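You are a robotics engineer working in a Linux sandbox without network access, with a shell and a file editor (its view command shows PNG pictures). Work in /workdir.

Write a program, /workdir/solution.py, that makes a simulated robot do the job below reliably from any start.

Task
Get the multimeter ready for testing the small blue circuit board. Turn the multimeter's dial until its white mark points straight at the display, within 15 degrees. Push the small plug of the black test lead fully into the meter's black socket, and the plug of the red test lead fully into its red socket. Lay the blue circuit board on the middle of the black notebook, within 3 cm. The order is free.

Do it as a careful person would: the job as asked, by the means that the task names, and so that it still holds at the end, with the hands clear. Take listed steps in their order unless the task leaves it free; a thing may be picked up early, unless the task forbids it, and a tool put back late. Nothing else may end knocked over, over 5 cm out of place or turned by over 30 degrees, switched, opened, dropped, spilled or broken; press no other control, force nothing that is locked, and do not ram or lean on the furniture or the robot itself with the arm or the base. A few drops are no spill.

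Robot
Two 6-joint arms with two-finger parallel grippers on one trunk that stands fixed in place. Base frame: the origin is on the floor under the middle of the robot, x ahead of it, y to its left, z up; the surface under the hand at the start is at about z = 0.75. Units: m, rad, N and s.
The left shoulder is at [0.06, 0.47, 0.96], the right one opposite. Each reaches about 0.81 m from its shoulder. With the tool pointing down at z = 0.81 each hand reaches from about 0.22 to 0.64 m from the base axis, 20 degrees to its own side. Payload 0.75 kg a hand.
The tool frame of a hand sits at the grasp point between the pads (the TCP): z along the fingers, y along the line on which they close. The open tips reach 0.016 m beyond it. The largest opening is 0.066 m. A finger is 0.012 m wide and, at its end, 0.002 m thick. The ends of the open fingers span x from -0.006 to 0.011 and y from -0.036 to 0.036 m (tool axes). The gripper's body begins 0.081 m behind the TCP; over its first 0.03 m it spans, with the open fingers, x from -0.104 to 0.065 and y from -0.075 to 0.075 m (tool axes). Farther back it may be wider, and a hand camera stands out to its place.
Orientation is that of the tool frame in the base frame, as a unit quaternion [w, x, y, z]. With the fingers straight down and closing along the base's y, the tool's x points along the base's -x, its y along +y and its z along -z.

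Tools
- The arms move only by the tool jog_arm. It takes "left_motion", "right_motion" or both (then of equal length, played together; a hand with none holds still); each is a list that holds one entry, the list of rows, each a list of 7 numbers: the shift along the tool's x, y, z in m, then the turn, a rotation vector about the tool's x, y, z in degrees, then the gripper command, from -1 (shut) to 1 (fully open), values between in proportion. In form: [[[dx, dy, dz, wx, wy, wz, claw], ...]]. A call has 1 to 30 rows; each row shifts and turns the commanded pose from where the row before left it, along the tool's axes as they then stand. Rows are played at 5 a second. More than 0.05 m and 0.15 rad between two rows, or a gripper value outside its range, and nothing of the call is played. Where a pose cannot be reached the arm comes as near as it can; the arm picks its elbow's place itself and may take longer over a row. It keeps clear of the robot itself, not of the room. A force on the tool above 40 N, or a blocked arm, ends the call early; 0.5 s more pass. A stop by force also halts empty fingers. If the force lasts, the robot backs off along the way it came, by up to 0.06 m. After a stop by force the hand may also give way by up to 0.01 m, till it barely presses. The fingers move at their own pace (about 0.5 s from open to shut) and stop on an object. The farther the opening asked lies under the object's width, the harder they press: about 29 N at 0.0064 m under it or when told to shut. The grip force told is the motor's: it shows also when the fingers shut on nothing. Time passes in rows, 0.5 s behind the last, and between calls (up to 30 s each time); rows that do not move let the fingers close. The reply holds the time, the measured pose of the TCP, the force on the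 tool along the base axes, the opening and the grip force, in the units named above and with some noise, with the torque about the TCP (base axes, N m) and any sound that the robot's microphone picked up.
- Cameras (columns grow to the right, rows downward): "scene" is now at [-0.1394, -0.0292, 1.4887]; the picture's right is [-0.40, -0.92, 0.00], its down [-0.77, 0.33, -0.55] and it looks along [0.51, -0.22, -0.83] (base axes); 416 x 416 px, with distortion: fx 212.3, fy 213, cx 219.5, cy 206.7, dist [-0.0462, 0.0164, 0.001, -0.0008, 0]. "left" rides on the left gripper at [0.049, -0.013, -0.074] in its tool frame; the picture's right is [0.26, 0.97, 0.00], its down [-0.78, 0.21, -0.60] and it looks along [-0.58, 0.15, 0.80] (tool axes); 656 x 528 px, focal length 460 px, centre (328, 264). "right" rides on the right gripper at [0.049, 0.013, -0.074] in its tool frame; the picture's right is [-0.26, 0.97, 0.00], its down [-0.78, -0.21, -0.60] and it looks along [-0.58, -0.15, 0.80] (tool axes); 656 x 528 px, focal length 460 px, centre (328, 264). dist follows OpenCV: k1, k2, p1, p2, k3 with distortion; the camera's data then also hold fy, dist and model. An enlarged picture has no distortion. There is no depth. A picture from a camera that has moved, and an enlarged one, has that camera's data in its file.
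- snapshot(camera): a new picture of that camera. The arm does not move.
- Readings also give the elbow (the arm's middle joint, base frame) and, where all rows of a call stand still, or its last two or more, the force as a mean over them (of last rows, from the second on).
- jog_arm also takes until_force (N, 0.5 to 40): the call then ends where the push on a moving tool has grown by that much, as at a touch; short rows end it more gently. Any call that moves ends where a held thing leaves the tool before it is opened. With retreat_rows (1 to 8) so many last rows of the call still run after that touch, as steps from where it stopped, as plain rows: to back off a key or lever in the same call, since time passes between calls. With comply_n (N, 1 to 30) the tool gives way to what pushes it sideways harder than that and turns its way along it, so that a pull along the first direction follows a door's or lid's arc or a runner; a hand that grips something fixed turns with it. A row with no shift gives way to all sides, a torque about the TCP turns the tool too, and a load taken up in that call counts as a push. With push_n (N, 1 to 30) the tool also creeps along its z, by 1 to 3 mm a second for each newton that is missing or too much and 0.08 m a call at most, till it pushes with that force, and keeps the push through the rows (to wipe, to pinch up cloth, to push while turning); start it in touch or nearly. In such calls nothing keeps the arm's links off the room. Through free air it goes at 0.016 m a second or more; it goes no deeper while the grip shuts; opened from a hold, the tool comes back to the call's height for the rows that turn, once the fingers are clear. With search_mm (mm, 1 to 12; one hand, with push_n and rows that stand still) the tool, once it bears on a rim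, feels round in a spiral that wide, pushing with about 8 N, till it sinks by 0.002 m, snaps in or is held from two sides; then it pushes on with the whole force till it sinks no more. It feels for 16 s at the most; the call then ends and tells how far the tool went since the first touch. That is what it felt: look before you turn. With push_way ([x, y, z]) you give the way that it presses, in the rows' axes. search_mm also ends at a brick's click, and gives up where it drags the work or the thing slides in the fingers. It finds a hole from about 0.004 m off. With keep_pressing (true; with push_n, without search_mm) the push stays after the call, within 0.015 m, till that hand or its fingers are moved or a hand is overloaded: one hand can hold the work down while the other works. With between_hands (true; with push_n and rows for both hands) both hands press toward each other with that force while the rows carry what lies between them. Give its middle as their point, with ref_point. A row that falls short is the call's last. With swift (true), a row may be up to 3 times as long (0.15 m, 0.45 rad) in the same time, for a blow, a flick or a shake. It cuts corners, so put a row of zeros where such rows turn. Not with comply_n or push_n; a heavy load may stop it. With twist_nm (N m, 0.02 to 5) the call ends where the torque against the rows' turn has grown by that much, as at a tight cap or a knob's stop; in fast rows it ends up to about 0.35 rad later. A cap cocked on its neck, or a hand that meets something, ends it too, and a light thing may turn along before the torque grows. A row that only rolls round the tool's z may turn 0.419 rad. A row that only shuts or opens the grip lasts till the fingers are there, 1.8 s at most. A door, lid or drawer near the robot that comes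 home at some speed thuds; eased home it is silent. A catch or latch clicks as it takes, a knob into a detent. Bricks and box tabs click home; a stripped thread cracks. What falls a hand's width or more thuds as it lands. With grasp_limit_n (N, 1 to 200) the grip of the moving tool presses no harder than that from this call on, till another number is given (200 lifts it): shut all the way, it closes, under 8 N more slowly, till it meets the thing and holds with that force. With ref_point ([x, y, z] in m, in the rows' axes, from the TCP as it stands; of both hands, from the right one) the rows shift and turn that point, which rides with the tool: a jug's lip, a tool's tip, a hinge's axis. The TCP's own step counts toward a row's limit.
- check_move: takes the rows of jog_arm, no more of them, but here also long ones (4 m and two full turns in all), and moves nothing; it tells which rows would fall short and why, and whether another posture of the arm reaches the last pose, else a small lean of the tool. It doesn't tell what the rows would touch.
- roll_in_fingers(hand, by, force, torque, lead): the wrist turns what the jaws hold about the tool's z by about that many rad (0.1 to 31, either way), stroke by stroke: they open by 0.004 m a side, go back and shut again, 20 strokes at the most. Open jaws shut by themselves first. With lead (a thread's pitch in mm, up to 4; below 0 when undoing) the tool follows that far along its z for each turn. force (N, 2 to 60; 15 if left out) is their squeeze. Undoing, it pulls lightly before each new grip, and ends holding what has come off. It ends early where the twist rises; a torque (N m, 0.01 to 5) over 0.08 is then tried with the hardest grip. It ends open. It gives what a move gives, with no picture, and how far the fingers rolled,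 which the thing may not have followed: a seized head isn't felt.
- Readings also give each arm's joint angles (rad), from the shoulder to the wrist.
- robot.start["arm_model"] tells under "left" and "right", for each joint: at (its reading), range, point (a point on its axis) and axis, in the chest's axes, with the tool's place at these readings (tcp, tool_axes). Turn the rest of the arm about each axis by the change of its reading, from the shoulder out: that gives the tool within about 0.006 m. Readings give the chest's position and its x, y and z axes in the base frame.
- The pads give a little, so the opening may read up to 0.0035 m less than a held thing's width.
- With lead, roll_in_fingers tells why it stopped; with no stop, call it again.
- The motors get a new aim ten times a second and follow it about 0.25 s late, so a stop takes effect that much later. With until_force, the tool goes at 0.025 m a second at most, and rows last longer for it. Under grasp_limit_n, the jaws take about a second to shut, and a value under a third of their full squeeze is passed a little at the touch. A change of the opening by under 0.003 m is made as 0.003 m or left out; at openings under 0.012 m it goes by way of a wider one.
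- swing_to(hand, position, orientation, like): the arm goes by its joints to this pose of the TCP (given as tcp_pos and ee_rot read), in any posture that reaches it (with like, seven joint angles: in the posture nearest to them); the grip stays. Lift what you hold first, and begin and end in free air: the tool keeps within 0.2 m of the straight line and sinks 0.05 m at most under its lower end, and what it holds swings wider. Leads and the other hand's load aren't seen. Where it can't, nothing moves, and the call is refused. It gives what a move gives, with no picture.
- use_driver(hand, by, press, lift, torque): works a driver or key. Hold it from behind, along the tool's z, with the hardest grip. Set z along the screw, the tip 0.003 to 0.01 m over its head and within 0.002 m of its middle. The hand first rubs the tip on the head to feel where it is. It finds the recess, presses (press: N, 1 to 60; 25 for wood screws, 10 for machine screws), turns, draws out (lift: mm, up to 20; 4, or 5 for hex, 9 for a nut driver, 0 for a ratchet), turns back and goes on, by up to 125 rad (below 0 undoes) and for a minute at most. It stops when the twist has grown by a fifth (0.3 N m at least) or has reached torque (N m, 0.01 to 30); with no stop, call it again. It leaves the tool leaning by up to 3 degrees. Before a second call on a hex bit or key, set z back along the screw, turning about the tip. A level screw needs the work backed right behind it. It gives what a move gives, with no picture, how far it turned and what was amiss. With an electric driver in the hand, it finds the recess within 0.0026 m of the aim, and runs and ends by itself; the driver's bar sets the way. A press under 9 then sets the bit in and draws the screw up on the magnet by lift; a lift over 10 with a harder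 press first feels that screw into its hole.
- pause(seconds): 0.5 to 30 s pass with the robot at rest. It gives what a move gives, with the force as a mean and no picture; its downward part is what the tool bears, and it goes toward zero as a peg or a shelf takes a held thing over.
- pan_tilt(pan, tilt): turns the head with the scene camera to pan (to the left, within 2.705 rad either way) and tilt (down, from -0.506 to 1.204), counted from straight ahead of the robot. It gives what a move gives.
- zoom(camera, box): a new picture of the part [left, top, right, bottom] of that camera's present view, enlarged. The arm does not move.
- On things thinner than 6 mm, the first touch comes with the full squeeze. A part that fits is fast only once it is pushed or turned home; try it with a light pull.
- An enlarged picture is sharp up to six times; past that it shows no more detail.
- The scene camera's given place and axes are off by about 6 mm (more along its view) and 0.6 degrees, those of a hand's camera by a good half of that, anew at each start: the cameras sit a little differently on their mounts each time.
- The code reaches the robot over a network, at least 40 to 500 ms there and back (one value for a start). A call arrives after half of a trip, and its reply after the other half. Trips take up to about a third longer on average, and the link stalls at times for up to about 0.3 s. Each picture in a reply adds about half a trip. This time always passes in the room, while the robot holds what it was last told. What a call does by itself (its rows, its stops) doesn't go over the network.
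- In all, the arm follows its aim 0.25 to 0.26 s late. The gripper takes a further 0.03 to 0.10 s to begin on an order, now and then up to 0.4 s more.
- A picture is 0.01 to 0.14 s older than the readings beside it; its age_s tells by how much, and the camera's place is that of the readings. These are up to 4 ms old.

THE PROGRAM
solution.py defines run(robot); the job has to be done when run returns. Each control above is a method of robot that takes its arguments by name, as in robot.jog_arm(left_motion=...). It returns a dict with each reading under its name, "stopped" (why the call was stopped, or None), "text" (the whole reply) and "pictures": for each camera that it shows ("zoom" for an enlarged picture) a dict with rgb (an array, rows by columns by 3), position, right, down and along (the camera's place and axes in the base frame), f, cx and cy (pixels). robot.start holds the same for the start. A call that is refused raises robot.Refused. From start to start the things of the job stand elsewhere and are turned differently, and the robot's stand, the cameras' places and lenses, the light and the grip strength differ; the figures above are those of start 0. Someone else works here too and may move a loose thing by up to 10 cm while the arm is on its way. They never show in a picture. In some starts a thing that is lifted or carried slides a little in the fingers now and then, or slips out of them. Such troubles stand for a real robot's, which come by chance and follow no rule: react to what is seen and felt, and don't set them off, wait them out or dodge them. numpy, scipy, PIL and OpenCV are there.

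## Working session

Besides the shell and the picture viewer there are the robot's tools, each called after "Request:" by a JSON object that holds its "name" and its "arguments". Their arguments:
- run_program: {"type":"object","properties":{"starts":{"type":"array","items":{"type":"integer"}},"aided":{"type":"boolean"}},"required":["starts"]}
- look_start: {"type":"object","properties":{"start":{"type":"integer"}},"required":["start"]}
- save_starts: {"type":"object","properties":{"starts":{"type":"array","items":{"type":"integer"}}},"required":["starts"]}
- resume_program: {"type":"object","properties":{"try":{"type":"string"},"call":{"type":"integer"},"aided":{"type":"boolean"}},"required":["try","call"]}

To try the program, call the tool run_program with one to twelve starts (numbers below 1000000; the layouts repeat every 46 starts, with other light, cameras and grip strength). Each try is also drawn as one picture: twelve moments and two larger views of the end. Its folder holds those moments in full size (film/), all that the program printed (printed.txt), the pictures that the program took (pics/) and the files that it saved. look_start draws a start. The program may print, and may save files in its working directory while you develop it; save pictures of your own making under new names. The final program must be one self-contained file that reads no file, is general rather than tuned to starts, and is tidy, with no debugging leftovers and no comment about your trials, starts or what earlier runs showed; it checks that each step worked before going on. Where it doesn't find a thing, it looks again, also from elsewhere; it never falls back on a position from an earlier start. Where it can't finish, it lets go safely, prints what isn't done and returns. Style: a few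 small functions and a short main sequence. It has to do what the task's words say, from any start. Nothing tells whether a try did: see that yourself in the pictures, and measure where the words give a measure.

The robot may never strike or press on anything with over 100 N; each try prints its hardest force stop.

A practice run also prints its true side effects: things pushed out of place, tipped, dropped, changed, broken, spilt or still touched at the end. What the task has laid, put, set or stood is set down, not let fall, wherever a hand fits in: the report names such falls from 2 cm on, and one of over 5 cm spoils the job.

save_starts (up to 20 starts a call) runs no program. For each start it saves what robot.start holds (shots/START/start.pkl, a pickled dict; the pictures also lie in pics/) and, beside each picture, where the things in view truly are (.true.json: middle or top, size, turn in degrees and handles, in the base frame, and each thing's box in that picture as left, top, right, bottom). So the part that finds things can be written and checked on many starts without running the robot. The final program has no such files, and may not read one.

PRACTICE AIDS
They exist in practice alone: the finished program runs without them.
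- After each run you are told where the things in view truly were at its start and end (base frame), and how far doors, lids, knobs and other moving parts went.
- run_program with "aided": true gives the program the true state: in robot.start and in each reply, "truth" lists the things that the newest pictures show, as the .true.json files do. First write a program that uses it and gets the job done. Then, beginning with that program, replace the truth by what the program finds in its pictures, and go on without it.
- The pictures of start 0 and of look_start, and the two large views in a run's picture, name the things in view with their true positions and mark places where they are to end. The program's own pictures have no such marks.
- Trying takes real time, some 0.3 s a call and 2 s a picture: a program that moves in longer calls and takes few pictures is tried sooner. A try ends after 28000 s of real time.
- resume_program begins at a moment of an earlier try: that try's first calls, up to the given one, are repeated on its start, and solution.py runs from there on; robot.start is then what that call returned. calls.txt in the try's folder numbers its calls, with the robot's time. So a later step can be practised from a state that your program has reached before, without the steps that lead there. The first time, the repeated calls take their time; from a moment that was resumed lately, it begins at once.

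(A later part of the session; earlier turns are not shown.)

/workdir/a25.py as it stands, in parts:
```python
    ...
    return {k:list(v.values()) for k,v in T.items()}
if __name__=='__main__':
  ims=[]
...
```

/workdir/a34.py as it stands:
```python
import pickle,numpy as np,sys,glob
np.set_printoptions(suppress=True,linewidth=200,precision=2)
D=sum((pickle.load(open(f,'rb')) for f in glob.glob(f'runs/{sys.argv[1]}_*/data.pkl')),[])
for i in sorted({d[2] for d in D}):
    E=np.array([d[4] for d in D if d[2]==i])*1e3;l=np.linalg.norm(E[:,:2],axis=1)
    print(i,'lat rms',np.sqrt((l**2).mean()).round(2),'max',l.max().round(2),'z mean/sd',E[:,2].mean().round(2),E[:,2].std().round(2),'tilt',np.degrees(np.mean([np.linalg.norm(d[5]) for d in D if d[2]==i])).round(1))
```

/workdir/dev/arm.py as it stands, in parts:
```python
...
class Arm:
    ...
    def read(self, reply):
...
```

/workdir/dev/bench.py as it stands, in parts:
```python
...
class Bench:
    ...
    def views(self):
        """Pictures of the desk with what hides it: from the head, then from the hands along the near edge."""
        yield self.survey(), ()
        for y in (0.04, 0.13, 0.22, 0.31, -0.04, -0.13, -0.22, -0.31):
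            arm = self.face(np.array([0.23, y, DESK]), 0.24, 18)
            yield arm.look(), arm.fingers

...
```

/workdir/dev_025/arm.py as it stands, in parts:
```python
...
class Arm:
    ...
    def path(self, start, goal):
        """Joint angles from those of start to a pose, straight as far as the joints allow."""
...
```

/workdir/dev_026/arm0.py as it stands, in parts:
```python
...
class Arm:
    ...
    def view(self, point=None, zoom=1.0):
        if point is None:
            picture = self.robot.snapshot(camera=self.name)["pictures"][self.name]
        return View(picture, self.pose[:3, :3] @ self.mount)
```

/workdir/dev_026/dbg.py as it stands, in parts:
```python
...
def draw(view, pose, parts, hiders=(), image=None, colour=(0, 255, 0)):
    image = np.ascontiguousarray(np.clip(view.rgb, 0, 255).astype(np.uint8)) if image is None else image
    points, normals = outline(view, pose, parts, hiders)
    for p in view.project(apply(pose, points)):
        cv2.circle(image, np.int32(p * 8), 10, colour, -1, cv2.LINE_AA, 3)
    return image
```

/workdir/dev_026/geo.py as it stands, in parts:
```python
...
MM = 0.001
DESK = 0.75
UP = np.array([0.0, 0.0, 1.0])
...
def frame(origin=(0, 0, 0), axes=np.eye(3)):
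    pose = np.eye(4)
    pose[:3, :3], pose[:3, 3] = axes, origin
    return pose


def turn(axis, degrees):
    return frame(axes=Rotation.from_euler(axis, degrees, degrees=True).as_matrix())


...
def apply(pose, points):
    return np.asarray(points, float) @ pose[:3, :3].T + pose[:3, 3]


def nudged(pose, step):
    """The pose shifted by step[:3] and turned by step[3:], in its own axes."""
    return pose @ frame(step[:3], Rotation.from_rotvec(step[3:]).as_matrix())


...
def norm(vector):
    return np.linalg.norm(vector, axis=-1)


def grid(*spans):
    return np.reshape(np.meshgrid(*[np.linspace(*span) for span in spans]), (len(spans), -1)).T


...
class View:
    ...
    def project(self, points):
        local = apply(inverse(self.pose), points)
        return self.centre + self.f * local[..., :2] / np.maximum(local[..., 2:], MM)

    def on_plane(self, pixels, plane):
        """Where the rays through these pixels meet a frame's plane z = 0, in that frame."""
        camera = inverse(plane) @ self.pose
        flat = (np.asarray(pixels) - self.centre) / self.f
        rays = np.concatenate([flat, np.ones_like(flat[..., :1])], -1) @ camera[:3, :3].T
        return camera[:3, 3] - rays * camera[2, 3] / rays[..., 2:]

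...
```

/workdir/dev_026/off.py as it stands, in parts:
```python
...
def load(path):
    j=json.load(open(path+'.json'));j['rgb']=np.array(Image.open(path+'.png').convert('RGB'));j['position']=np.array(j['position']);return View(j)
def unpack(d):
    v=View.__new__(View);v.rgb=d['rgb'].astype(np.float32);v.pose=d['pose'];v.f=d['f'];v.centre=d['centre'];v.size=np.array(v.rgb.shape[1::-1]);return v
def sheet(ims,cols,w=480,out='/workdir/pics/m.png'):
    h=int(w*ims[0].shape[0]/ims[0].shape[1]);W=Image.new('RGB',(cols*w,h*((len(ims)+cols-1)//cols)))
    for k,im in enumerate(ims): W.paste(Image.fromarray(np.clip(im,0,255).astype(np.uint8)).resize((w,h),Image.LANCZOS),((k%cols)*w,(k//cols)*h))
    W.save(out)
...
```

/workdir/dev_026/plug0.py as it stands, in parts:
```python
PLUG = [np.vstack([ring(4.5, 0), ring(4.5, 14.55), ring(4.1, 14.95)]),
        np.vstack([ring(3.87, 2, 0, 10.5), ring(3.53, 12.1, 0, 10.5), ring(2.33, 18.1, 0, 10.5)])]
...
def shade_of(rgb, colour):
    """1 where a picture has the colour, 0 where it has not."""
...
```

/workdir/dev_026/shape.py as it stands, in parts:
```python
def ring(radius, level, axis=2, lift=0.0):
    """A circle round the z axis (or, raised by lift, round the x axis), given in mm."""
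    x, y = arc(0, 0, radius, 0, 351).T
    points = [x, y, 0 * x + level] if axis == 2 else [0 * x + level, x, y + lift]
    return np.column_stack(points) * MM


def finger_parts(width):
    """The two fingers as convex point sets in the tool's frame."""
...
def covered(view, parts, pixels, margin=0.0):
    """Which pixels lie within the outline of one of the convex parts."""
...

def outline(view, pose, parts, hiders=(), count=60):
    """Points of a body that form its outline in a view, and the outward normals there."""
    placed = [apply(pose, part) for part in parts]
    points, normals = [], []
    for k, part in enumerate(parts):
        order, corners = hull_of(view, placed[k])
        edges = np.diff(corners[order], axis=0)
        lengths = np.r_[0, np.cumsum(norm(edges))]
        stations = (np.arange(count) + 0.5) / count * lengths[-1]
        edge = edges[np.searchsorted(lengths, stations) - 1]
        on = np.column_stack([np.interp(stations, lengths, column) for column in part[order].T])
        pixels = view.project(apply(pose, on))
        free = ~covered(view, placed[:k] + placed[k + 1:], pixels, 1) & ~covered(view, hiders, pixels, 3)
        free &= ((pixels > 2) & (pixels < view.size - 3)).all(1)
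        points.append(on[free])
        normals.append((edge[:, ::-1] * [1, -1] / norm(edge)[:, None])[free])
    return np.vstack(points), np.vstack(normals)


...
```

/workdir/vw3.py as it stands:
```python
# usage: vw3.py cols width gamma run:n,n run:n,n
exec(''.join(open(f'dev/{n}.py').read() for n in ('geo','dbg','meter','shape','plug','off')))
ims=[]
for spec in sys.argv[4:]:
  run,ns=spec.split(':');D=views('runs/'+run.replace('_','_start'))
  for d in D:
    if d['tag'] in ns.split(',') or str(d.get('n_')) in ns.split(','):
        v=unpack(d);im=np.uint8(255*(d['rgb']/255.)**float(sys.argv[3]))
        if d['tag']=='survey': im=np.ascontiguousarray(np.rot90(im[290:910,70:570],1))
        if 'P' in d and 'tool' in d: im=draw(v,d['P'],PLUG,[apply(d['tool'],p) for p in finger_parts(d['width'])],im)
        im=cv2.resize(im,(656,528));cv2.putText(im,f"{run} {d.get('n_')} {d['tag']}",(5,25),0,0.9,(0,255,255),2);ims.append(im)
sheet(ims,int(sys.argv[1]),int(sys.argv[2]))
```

Request:
{"name": "run_program", "arguments": {"starts": [1,9], "aided": true}}

```text
start 1: the program ran to its end; ended at 193 s after 107 calls; force stops 0; side effects: none; picture: runs/029_start1/film.png
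truly, at the start (base frame, m): range dial middle [0.417, 0.065, 0.78], turned to 45.0 degrees (shut 0.0, open 270.0); multimeter middle [0.417, 0.069, 0.763], turned 4.0 degrees; test lead plug middle [0.38, -0.029, 0.757], turned -94.0 degrees; salvaged circuit board middle [0.42, -0.127, 0.754], turned -109.0 degrees; notebook middle [0.583, -0.048, 0.756], turned -89.0 degrees; test probe middle [0.341, -0.21, 0.756], turned -90.0 degrees; spare circuit board middle [0.42, -0.19, 0.754], turned -90.0 degrees; test lead middle [0.35, 0.198, 0.752]; test probe middle [0.403, 0.24, 0.755], turned -89.0 degrees; ruler middle [0.476, -0.31, 0.751], turned -90.0 degrees; glass fuse middle [0.542, -0.253, 0.757], turned -98.0 degrees; small battery middle [0.529, 0.188, 0.759], turned -78.0 degrees; case screw middle [0.552, 0.107, 0.756], turned 50.0 degrees; small battery middle [0.511, 0.246, 0.759], turned -87.0 degrees; case screw middle [0.566, 0.097, 0.756], turned -50.0 degrees; steel parts dish middle [0.35, -0.43, 0.771], turned -90.0 degrees
truly, at the end (base frame, m): range dial middle [0.417, 0.065, 0.78], turned to 45.0 degrees (shut 0.0, open 270.0); multimeter middle [0.417, 0.069, 0.763], turned 4.0 degrees; test lead plug middle [0.38, -0.029, 0.757], turned -94.0 degrees; salvaged circuit board middle [0.42, -0.127, 0.754], turned -109.0 degrees; notebook middle [0.583, -0.048, 0.756], turned -89.0 degrees; test lead middle [0.35, 0.198, 0.752]; case screw middle [0.552, 0.107, 0.756], turned 50.0 degrees; case screw middle [0.566, 0.097, 0.756], turned -50.0 degrees; screw tray middle [0.575, 0.1, 0.756], turned -94.0 degrees; case screw middle [0.579, 0.106, 0.756], turned 5.0 degrees; test lead middle [0.226, -0.034, 0.684]; spare circuit board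 middle [0.42, -0.19, 0.754], turned -90.0 degrees; small battery middle [0.529, 0.188, 0.759], turned -78.0 degrees; case screw middle [0.594, 0.094, 0.756], turned -10.0 degrees; test probe middle [0.341, -0.21, 0.756], turned -90.0 degrees; test probe middle [0.403, 0.24, 0.755], turned -89.0 degrees
truly, parts that move: range dial turns from 0 (shut) to 270 (open) degrees: 45 at the start, 45 to 45 on the way, 45 at the end

start 9: the program ran to its end; ended at 196 s after 107 calls; force stops 0; side effects: none; picture: runs/029_start9/film.png
truly, at the start (base frame, m): range dial middle [0.386, 0.045, 0.78], turned to 45.0 degrees (shut 0.0, open 270.0); multimeter middle [0.385, 0.041, 0.763], turned 168.0 degrees; salvaged circuit board middle [0.405, -0.08, 0.754], turned 131.0 degrees; notebook middle [0.59, -0.097, 0.756], turned -78.0 degrees; test lead middle [0.309, 0.236, 0.752]; test probe middle [0.348, 0.24, 0.755], turned -90.0 degrees; small battery middle [0.479, 0.188, 0.759], turned -78.0 degrees; small battery middle [0.461, 0.246, 0.759], turned -87.0 degrees; case screw middle [0.502, 0.108, 0.756], turned 50.0 degrees; spare circuit board middle [0.37, -0.19, 0.754], turned -90.0 degrees; small battery middle [0.495, 0.245, 0.759], turned -91.0 degrees; case screw middle [0.516, 0.097, 0.756], turned -50.0 degrees; small battery middle [0.524, 0.189, 0.759], turned -98.0 degrees; test probe middle [0.292, -0.21, 0.755], turned -90.0 degrees; battery tray middle [0.51, 0.22, 0.758], turned -88.0 degrees; case screw middle [0.529, 0.106, 0.756], turned 5.0 degrees
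truly, at the end (base frame, m): range dial middle [0.386, 0.045, 0.78], turned to 45.0 degrees (shut 0.0, open 270.0); test lead plug middle [0.315, -0.106, 0.757], turned -32.0 degrees; multimeter middle [0.385, 0.041, 0.763], turned 168.0 degrees; test lead plug middle [0.241, 0.051, 0.757], turned -122.0 degrees; salvaged circuit board middle [0.405, -0.08, 0.754], turned 131.0 degrees; notebook middle [0.59, -0.097, 0.756], turned -78.0 degrees; spare circuit board middle [0.37, -0.19, 0.754], turned -90.0 degrees; test probe middle [0.292, -0.21, 0.755], turned -90.0 degrees; test lead middle [0.206, -0.001, 0.732]; case screw middle [0.516, 0.097, 0.756], turned -50.0 degrees; ruler middle [0.426, -0.31, 0.751], turned -90.0 degrees; case screw middle [0.502, 0.108, 0.756], turned 50.0 degrees; screw tray middle [0.525, 0.1, 0.756], turned -94.0 degrees; test lead middle [0.309, 0.236, 0.752]; case screw middle [0.543, 0.094, 0.756], turned -10.0 degrees; case screw middle [0.529, 0.106, 0.756], turned 5.0 degrees
truly, parts that move: range dial turns from 0 (shut) to 270 (open) degrees: 45 at the start, 45 to 45 on the way, 45 at the end
```

```bash
cd /workdir && python3 a34.py 029; grep -E "glide|nudge" runs/029_start9/log.txt | head -24
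```

```text
0 lat rms 1.8 max 3.16 z mean/sd 0.24 1.65 tilt 0.6
1 lat rms 0.99 max 1.87 z mean/sd -0.73 0.88 tilt 0.6
2 lat rms 0.99 max 2.06 z mean/sd -0.26 0.9 tilt 0.7
3 lat rms 0.68 max 1.22 z mean/sd -0.06 0.83 tilt 0.6
4 lat rms 0.86 max 1.65 z mean/sd 0.25 0.93 tilt 0.6
5 lat rms 0.75 max 1.36 z mean/sd -0.33 0.78 tilt 0.6
6 lat rms 1.18 max 2.53 z mean/sd -0.49 0.57 tilt 0.7
7 lat rms 1.15 max 1.88 z mean/sd 0.59 1.89 tilt 0.4
8 lat rms 1.0 max 1.94 z mean/sd 0.71 1.32 tilt 0.6
9 lat rms 0.83 max 1.67 z mean/sd 0.33 1.12 tilt 0.8
10 lat rms 0.79 max 1.48 z mean/sd -0.56 0.88 tilt 0.9
11 lat rms 0.98 max 1.78 z mean/sd 0.08 0.6 tilt 0.8
   glide [-1.4  0.9 -1.7] [-1.8  8.2 -2.2  9.8 -5.8 -7. ]
   nudge [ 0.4  1.4 -0.3] [ 0.7 -1.   0.5] [ 1.   8.3 -1.7  3.2 -0.4 -1.6]
   nudge [-1.7 -0.5 -2.5] [ 0.1 -0.1  1.1] [ 1.4 10.3 -1.1  2.1 -1.9 -7.1]
   nudge [ 1.  -0.7 -3.1] [ 0.6 -0.2  1. ] [ 0.8 12.  -0.6  6.7 -1.8 -9.1]
   nudge [-0.7  0.6 -3. ] [ 0.1 -0.4  0.7] [ 1.4 13.3 -0.4  4.5 -0.8 -6.8]
   nudge [-0.1  0.  -0.7] [-0.3  0.6 -1.7] [  0.3   8.4  -0.6   8.3  -0.2 -16. ]
   nudge [-0.   0.3  1.7] [-0.6  0.2 -0.9] [  0.4 -29.5   0.9   4.7  -3.2  -3.1]
   glide [ 1.5 -0.6  0.5] [ -2.3 -30.7   0.8   6.9  -2.3 -13.5]
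   nudge [-2.3  2.1 -3.5] [ 0.4 -0.   0.1] [-1.3  9.9  1.3  6.  -2.  -8.2]
   nudge [-1.1 -0.4 -3.1] [-0.5  0.4 -0.7] [-1.1  8.3  2.1  3.4 -4.9 -4.4]
   nudge [ 0.5 -0.7 -1.3] [0.5 0.7 0.9] [-1.  10.8  1.   7.3 -6.5 -4.1]
   nudge [ 0.4 -0.4 -2.9] [ 0.4 -0.2 -0.2] [ -0.2   9.8   2.    6.6  -6.  -10. ]
   glide [ 0.5  0.8 -1.9] [  1.1   4.2  11.4   3.9  -7.1 -15.9]
   nudge [ 1.8 -1.7 -0.1] [-0.6  0.1  0.3] [  1.2   4.6   9.9   1.2  -6.3 -16.2]
   nudge [-1.7 -0.8 -2.3] [-0.2 -0.6  1.2] [  1.3   8.1   7.4  -2.3  -2.6 -10.2]
   nudge [-0.3  0.4 -3.2] [-0.1  0.6 -1.2] [  0.9   7.2   4.7   0.5   0.  -13. ]
   nudge [ 1.6  0.3 -0.8] [-0.4  0.3  0.7] [ -0.9   9.6   3.2   5.5  -1.2 -17.4]
   nudge [ 0.1 -0.4 -0.7] [-1.2 -0.6  0.3] [-0.3  8.7  3.3 -4.6 -2.3 -1.8]
   nudge [ 1.5  1.6 -0.3] [ 0.7  1.1 -0.1] [ -0.    8.5   2.7   2.5  -2.8 -10.6]
   glide [ 0.   0.5 -0.4] [ -2.4 -32.3   0.2   2.8  -3.1 -12.3]
   nudge [-0.5 -0.4 -2.6] [-0.2  0.   1.4] [-1.4 10.4 -1.1 -1.  -3.7 -9.5]
   nudge [-1.  -1.2 -4.4] [ 0.3 -0.7  1. ] [ -1.4  11.3   0.5  -2.4  -3.8 -10.4]
   nudge [ 1.   2.2 -3. ] [ 0.5  0.2 -1. ] [-0.8  8.9  1.1 -1.2 -2.3 -9.8]
   nudge [-1.1 -0.9 -1. ] [ 0.3 -0.   0.9] [-0.8 10.6  1.2 -0.3 -2.5 -9.7]
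```

```bash
cd /workdir && cat > dev/held.py <<'E'


def edge_field(view, point):
    """Strength and doubled direction of a picture's edges, faint ones too, and the pixels a mm at a point."""
    scale = MM * view.f / norm(point - view.pose[:3, 3])
    smooth = cv2.GaussianBlur(np.sqrt(view.rgb + 4), (0, 0), max(0.1 * scale, 0.8))
    down, right = np.gradient(smooth * scale, axis=(0, 1))
    field = np.sum((right + 1j * down) ** 2, -1)
    field /= cv2.GaussianBlur(abs(field), (0, 0), 0.3 * scale) + 1.0
    return np.float32(np.dstack([field.real, field.imag])), scale


def edges_of(view, pose, layers):
    """Points and doubled normals of a body's outlines. A layer is a list of parts and what may hide them."""
    points, normals = (np.vstack(each) for each in zip(*[outline(view, pose, *layer) for layer in layers]))
    return points, np.column_stack([normals[:, 0] ** 2 - normals[:, 1] ** 2, 2 * normals[:, 0] * normals[:, 1]])


def fit_edges(view, guess, layers, spread):
    """The mean edge strength and the pose, near a guess, at which a body's outlines lie best along edges."""
    (field, scale), random = edge_field(view, guess[:3, 3]), np.random.default_rng(0)
    mean, cover = np.zeros(6), np.diag(np.square(spread))
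    for blur in np.geomspace(0.4, 0.05, 9):
        points, doubled = edges_of(view, nudged(guess, mean), layers)
        if len(points) < 30:
            return 0.0, guess
        steps = random.multivariate_normal(mean, cover, 3000)
        moved = points @ Rotation.from_rotvec(-steps[:, 3:]).as_matrix() + steps[:, None, :3]
        pixels = np.float32(view.project(apply(guess, moved)))
        found = cv2.remap(cv2.GaussianBlur(field, (0, 0), blur * scale), pixels, None, cv2.INTER_LINEAR)
        scores = np.mean(np.sum(found * doubled, -1), 1)
        best = steps[np.argsort(0.004 * norm(steps / spread) ** 2 - scores)[:60]]
        mean, cover = best.mean(0), 1.5 * np.cov(best.T)
    return scores.max(), nudged(guess, mean)


PIN = np.vstack([ring(1.9, 0), ring(1.9, -11)])
CAP = [ring(4.1, 14.95), ring(4.5, 14.55)]
NECK = np.array([0, 0, 11 * MM])


def plug_layers(parts, hiders):
    return [([part - NECK for part in parts], hiders)] + [([rim - NECK], (), 40) for rim in CAP]


def fit_plug(view, guess, parts, hiders, spread):
    """A score and the plug's pose by its outline and its cap's rims, whatever lies behind it."""
    score, pose = fit_edges(view, guess @ frame(NECK), plug_layers(parts, hiders), np.array(spread))
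    return score, pose @ frame(-NECK)


def resting(yaw, roll):
    """The pose of a plug that rests on the plane z = 0, rolled about its lead."""
    pose = turn("z", yaw) @ turn("x", roll)
    return frame(-apply(pose, NECK) * [1, 1, 0] - apply(pose, PLUG[0])[:, 2].min() * UP) @ pose


def search_plug(view, colour, guesses, reach, hiders):
    """Shifts each guess by up to `reach` to where the edges by the plug's colour are most like it,
    and fits the best ones. Gives scores and poses."""
    field, scale = edge_field(view, guesses[0][:3, 3])
    near = cv2.dilate(shade_of(view.rgb, colour), np.ones((int(2 * scale) | 1,) * 2))
    near *= ~covered(view, hiders, np.dstack(np.indices(near.shape)[::-1]), scale / 2)
    field = cv2.GaussianBlur(field * near[..., None], (0, 0), 0.4 * scale)
    shifts = grid(*[(-reach, reach, int(reach / (0.3 * MM)))] * 2) * scale / MM
    found = []
    for guess in guesses:
        neck = guess @ frame(NECK)
        points, doubled = edges_of(view, neck, plug_layers(PLUG, ()))
        pixels = np.float32(view.project(apply(neck, points[::2])) + shifts[:, None])
        scores = np.mean(np.sum(cv2.remap(field, pixels, None, cv2.INTER_LINEAR) * doubled[::2], -1), 1)
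        way = view.on_plane(view.project(neck[:3, 3]) + shifts[np.argmax(scores)], frame(neck[:3, 3]))
        found.append((scores.max(), frame(way) @ guess))
    found = sorted(found, key=lambda entry: -entry[0])[:4]
    return [fit_plug(view, pose, PLUG, hiders, [MM, MM, MM, 0.12, 0.12, 0.08]) for _, pose in found]
E
python3 - <<'E'
import re
s=open('/workdir/dev/shape.py').read();print(s[s.index('def outline'):][:90])
E
cat > a35.py <<'E'
exec(''.join(open(f'dev/{n}.py').read() for n in ('geo','dbg','meter','shape','plug','held','off')))
import os
def dataset():
    if os.path.exists('plugset.pkl'): return pickle.load(open('plugset.pkl','rb'))
    S=[]
    for run in sorted(glob.glob('runs/026_*')+glob.glob('runs/027_*')):
        seen=[]
        for d in views(run):
            if d['tag']=='plug':
                key=np.r_[d['P'][:2,3],d['pose'][:3,3]]
                if all(norm(key-k)>0.008 for k in seen): seen.append(key);d['run']=run[5:].replace('start','');S.append(d)
    pickle.dump(S,open('plugset.pkl','wb'));return S
def one(i):
    d=S[i];v=unpack(d);t=time.time();H=[apply(d['tool'],p) for p in finger_parts(d['width'])]
    g=frame([*(d['P'][:2,3]+np.random.default_rng(i).normal(0,0.004,2)),DESK])
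    R=search_plug(v,d['colour'],[g@resting(y,0) for y in range(0,360,10)],0.02,H)
    return max(R,key=lambda e:e[0]),time.time()-t
if __name__=='__main__':
    S=dataset();print(len(S))
    from multiprocessing import Pool
    cv2.setNumThreads(1)
    R=Pool(2).map(one,range(len(S)));pickle.dump(R,open('plugres.pkl','wb'));print(np.mean([r[1] for r in R]));print(np.sort([round(r[0][0],2) for r in R]))
E
export OMP_NUM_THREADS=1; time python3 a35.py
```

```text
def outline(view, pose, parts, hiders=(), count=60):
    """Points of a body that form its
127
4.598671120921458
[0.05 0.07 0.07 0.09 0.26 0.31 0.38 0.4  0.41 0.41 0.46 0.47 0.48 0.49 0.49 0.49 0.49 0.49 0.5  0.51 0.52 0.52 0.53 0.55 0.56 0.56 0.57 0.57 0.58 0.59 0.59 0.6  0.63 0.63 0.65 0.69 0.74 0.75 0.78
 0.86 0.86 0.86 1.12 1.21 1.29 1.29 1.4  1.41 1.42 1.44 1.44 1.46 1.53 1.54 1.55 1.55 1.56 1.56 1.57 1.58 1.58 1.59 1.6  1.6  1.6  1.61 1.61 1.62 1.62 1.63 1.64 1.64 1.64 1.64 1.65 1.66 1.66 1.67
 1.68 1.68 1.68 1.68 1.7  1.71 1.73 1.73 1.73 1.74 1.76 1.77 1.78 1.78 1.78 1.79 1.79 1.79 1.81 1.82 1.83 1.84 1.84 1.84 1.84 1.85 1.87 1.87 1.87 1.88 1.88 1.88 1.88 1.89 1.89 1.89 1.9  1.91 1.93
 1.94 2.01 2.01 2.02 2.05 2.07 2.07 2.15 2.2  2.27]
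real	5m3.589s
user	9m35.401s
sys	0m12.536s
```

```bash
cd /workdir && cat > a36.py <<'E'
exec(open('a35.py').read().split("if __name__")[0])
S=dataset();R=pickle.load(open('plugres.pkl','rb'));lo,hi=float(sys.argv[1]),float(sys.argv[2]);ims=[]
for i in np.argsort([r[0][0] for r in R]):
    (s,P),_=R[i];d=S[i]
    if lo<=s<hi:
        v=unpack(d);im=draw(v,P,PLUG,(),np.uint8(255*(d['rgb']/255.)**0.8));cv2.putText(im,f"{i} {d['run']} {d['colour']} {s:.2f}",(5,35),0,1.2,(0,255,255),3);ims.append(im)
sheet(ims[:int(sys.argv[3])],7,260)
E
python3 a36.py 0.52 1.56 35
```

```text
(no output)
```

View /workdir/pics/m.png

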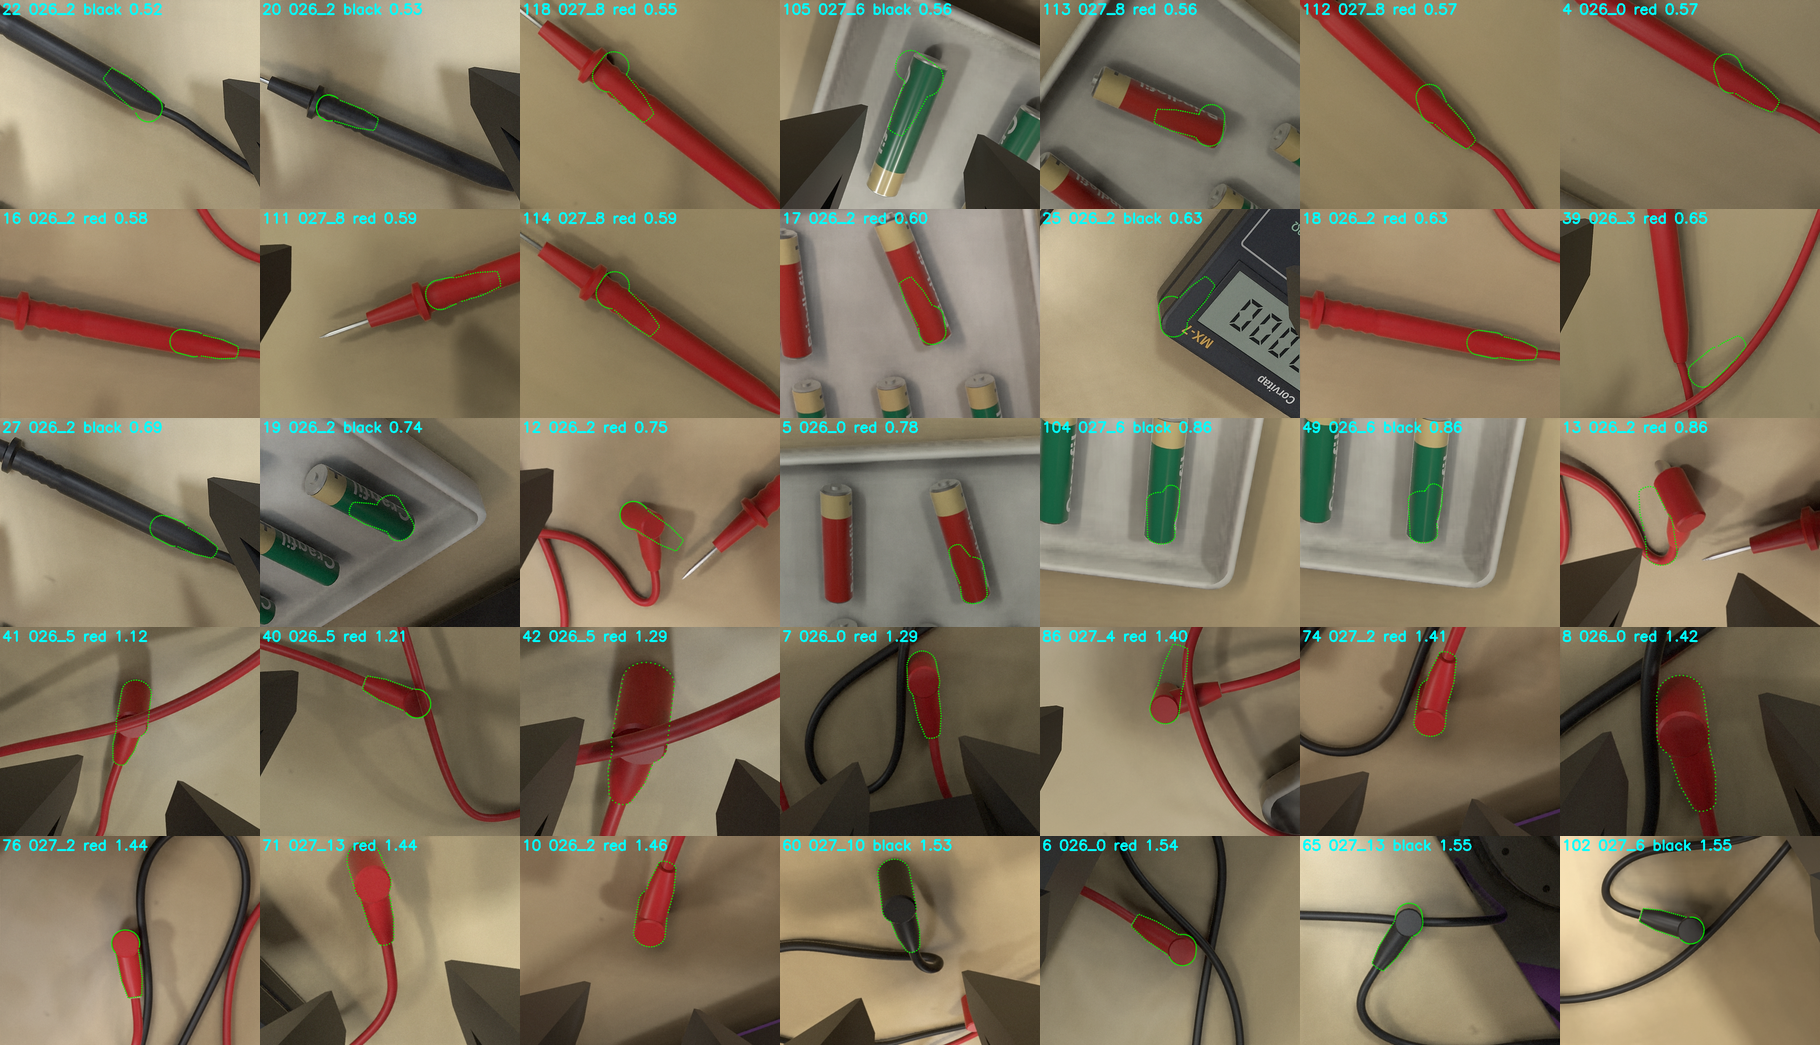

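```bash
cd /workdir && python3 vw3.py 4 450 0.9 027_8:board,laid 027_10:board 027_2:board 026_0:board; grep -B6 "TROUBLE a place" runs/027_start2/log.txt | cut -c1-150
```

```text
keep 8 sight
mark 90 0.85
  travel right 0.81 [ 250. -320. 1000.] yaw -135.0 z [ 0.  0. -1.]
keep 9 survey
board 0.52 [799.5 126.  750. ] yaw 90.0 z [0. 0. 1.]
notebook 0.92 [ 598. -171.  750.] yaw 0.0 z [0. 0. 1.]
TROUBLE a place is out of both cameras' reach
```

View /workdir/pics/m.png

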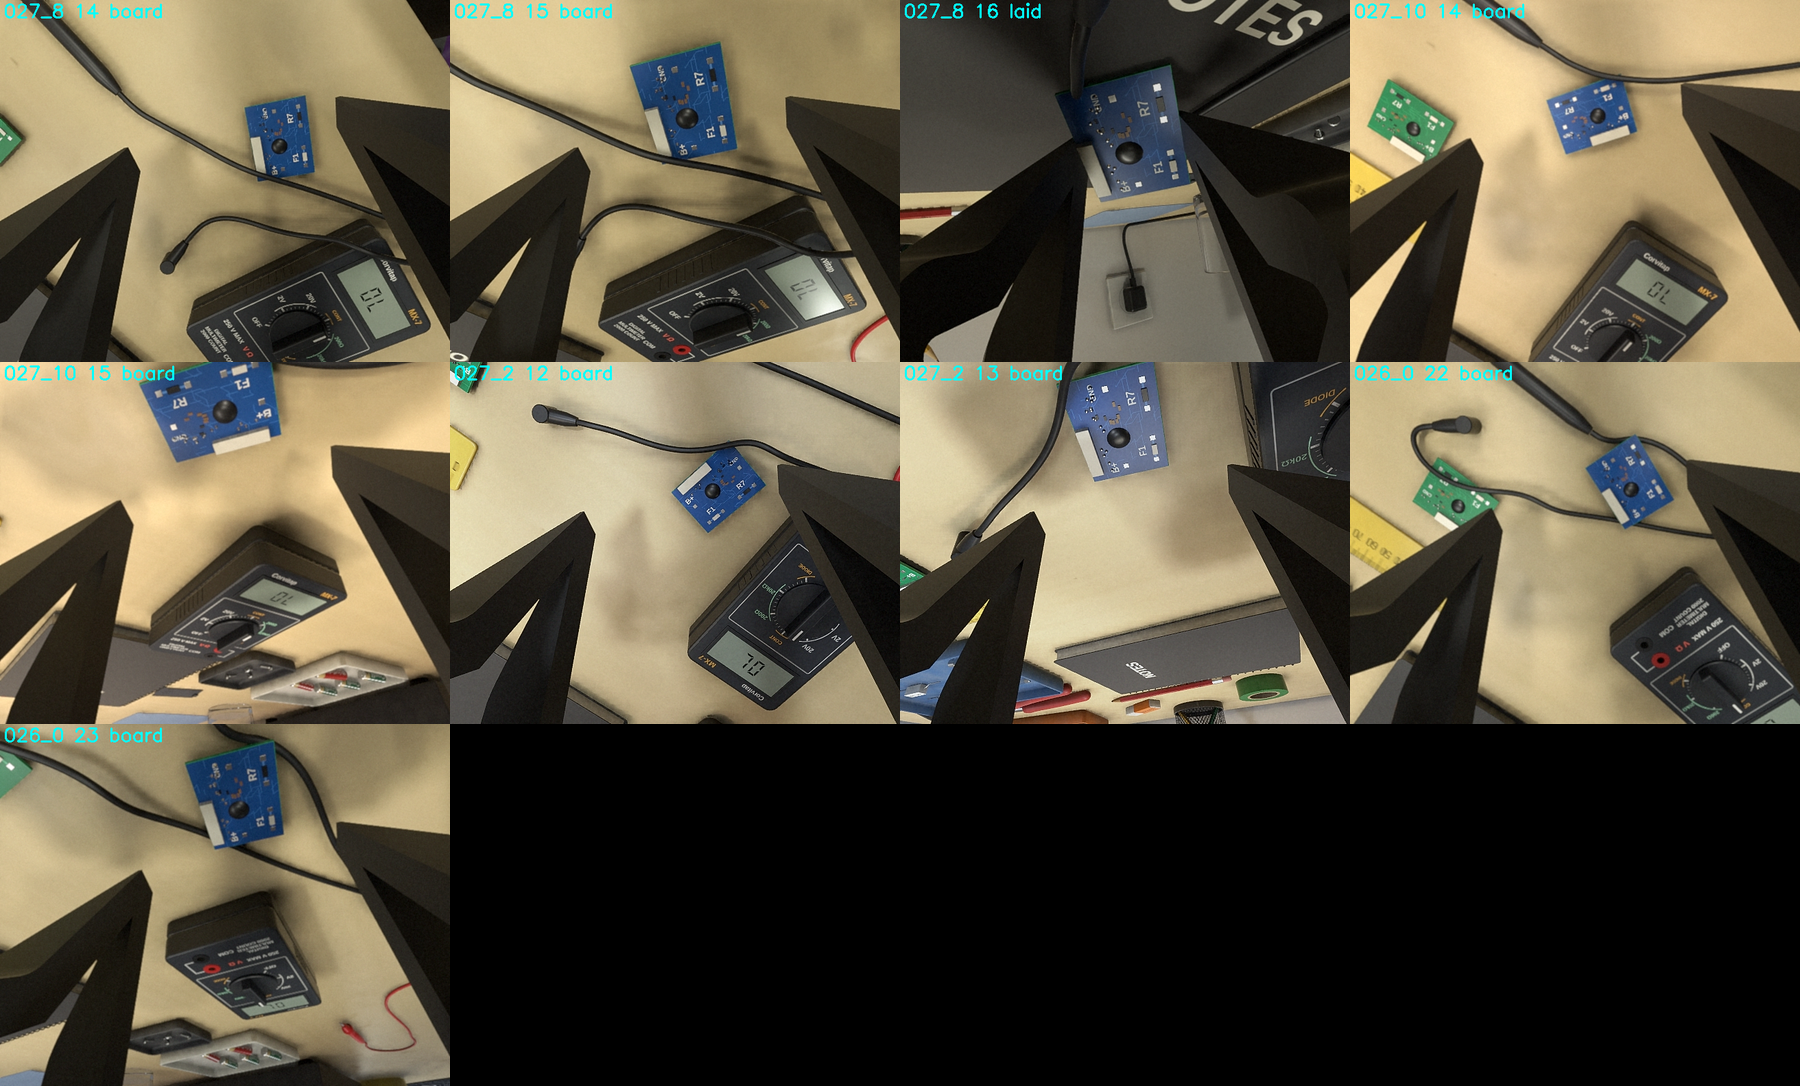

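```bash
cd /workdir && ls && ls dev && cat mk.sh && wc -l dev/{geo,dbg,meter,shape,plug,held,arm,bench,dial,board,lead,main,xlib}.py
```

```text
__pycache__
a1.py
a10.py
a11.py
a12.py
a13.py
a14.py
a15.py
a16.py
a17.py
a18.py
a19.py
a2.py
a20.py
a21.py
a22.py
a23.py
a24.py
a25.py
a3.py
a30.py
a31.py
a32.py
a33.py
a34.py
a35.py
a36.py
a4.py
a5.py
a6.py
a7.py
a8.py
a9.py
dev
dev_025
dev_026
mk.sh
mont.py
pics
plugres.pkl
plugset.pkl
runs
shots
solution.py
start0
summ.py
vw.py
vw2.py
vw3.py
arm.py
arm0.py
arm1.py
arm2.py
base.py
bench.py
board.py
dbg.py
dial.py
e10.py
e11.py
e12.py
e13.py
e14.py
e15.py
e16.py
e2.py
e3.py
e4.py
e5.py
e6.py
e7.py
e8.py
e9.py
faces.pkl
geo.py
held.py
kin.py
lead.py
main.py
meanface.pkl
meter.py
off.py
plug.py
plug0.py
shape.py
xlib.py
#!/bin/bash
cd /workdir/dev; cat geo.py dbg.py meter.py shape.py plug.py held.py arm.py bench.py dial.py board.py lead.py "$@" > ../solution.py; python3 -m py_compile ../solution.py
  125 dev/geo.py
   16 dev/dbg.py
  145 dev/meter.py
   97 dev/shape.py
   58 dev/plug.py
   75 dev/held.py
  297 dev/arm.py
  158 dev/bench.py
   40 dev/dial.py
   89 dev/board.py
  202 dev/lead.py
   26 dev/main.py
   28 dev/xlib.py
 1356 total
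```

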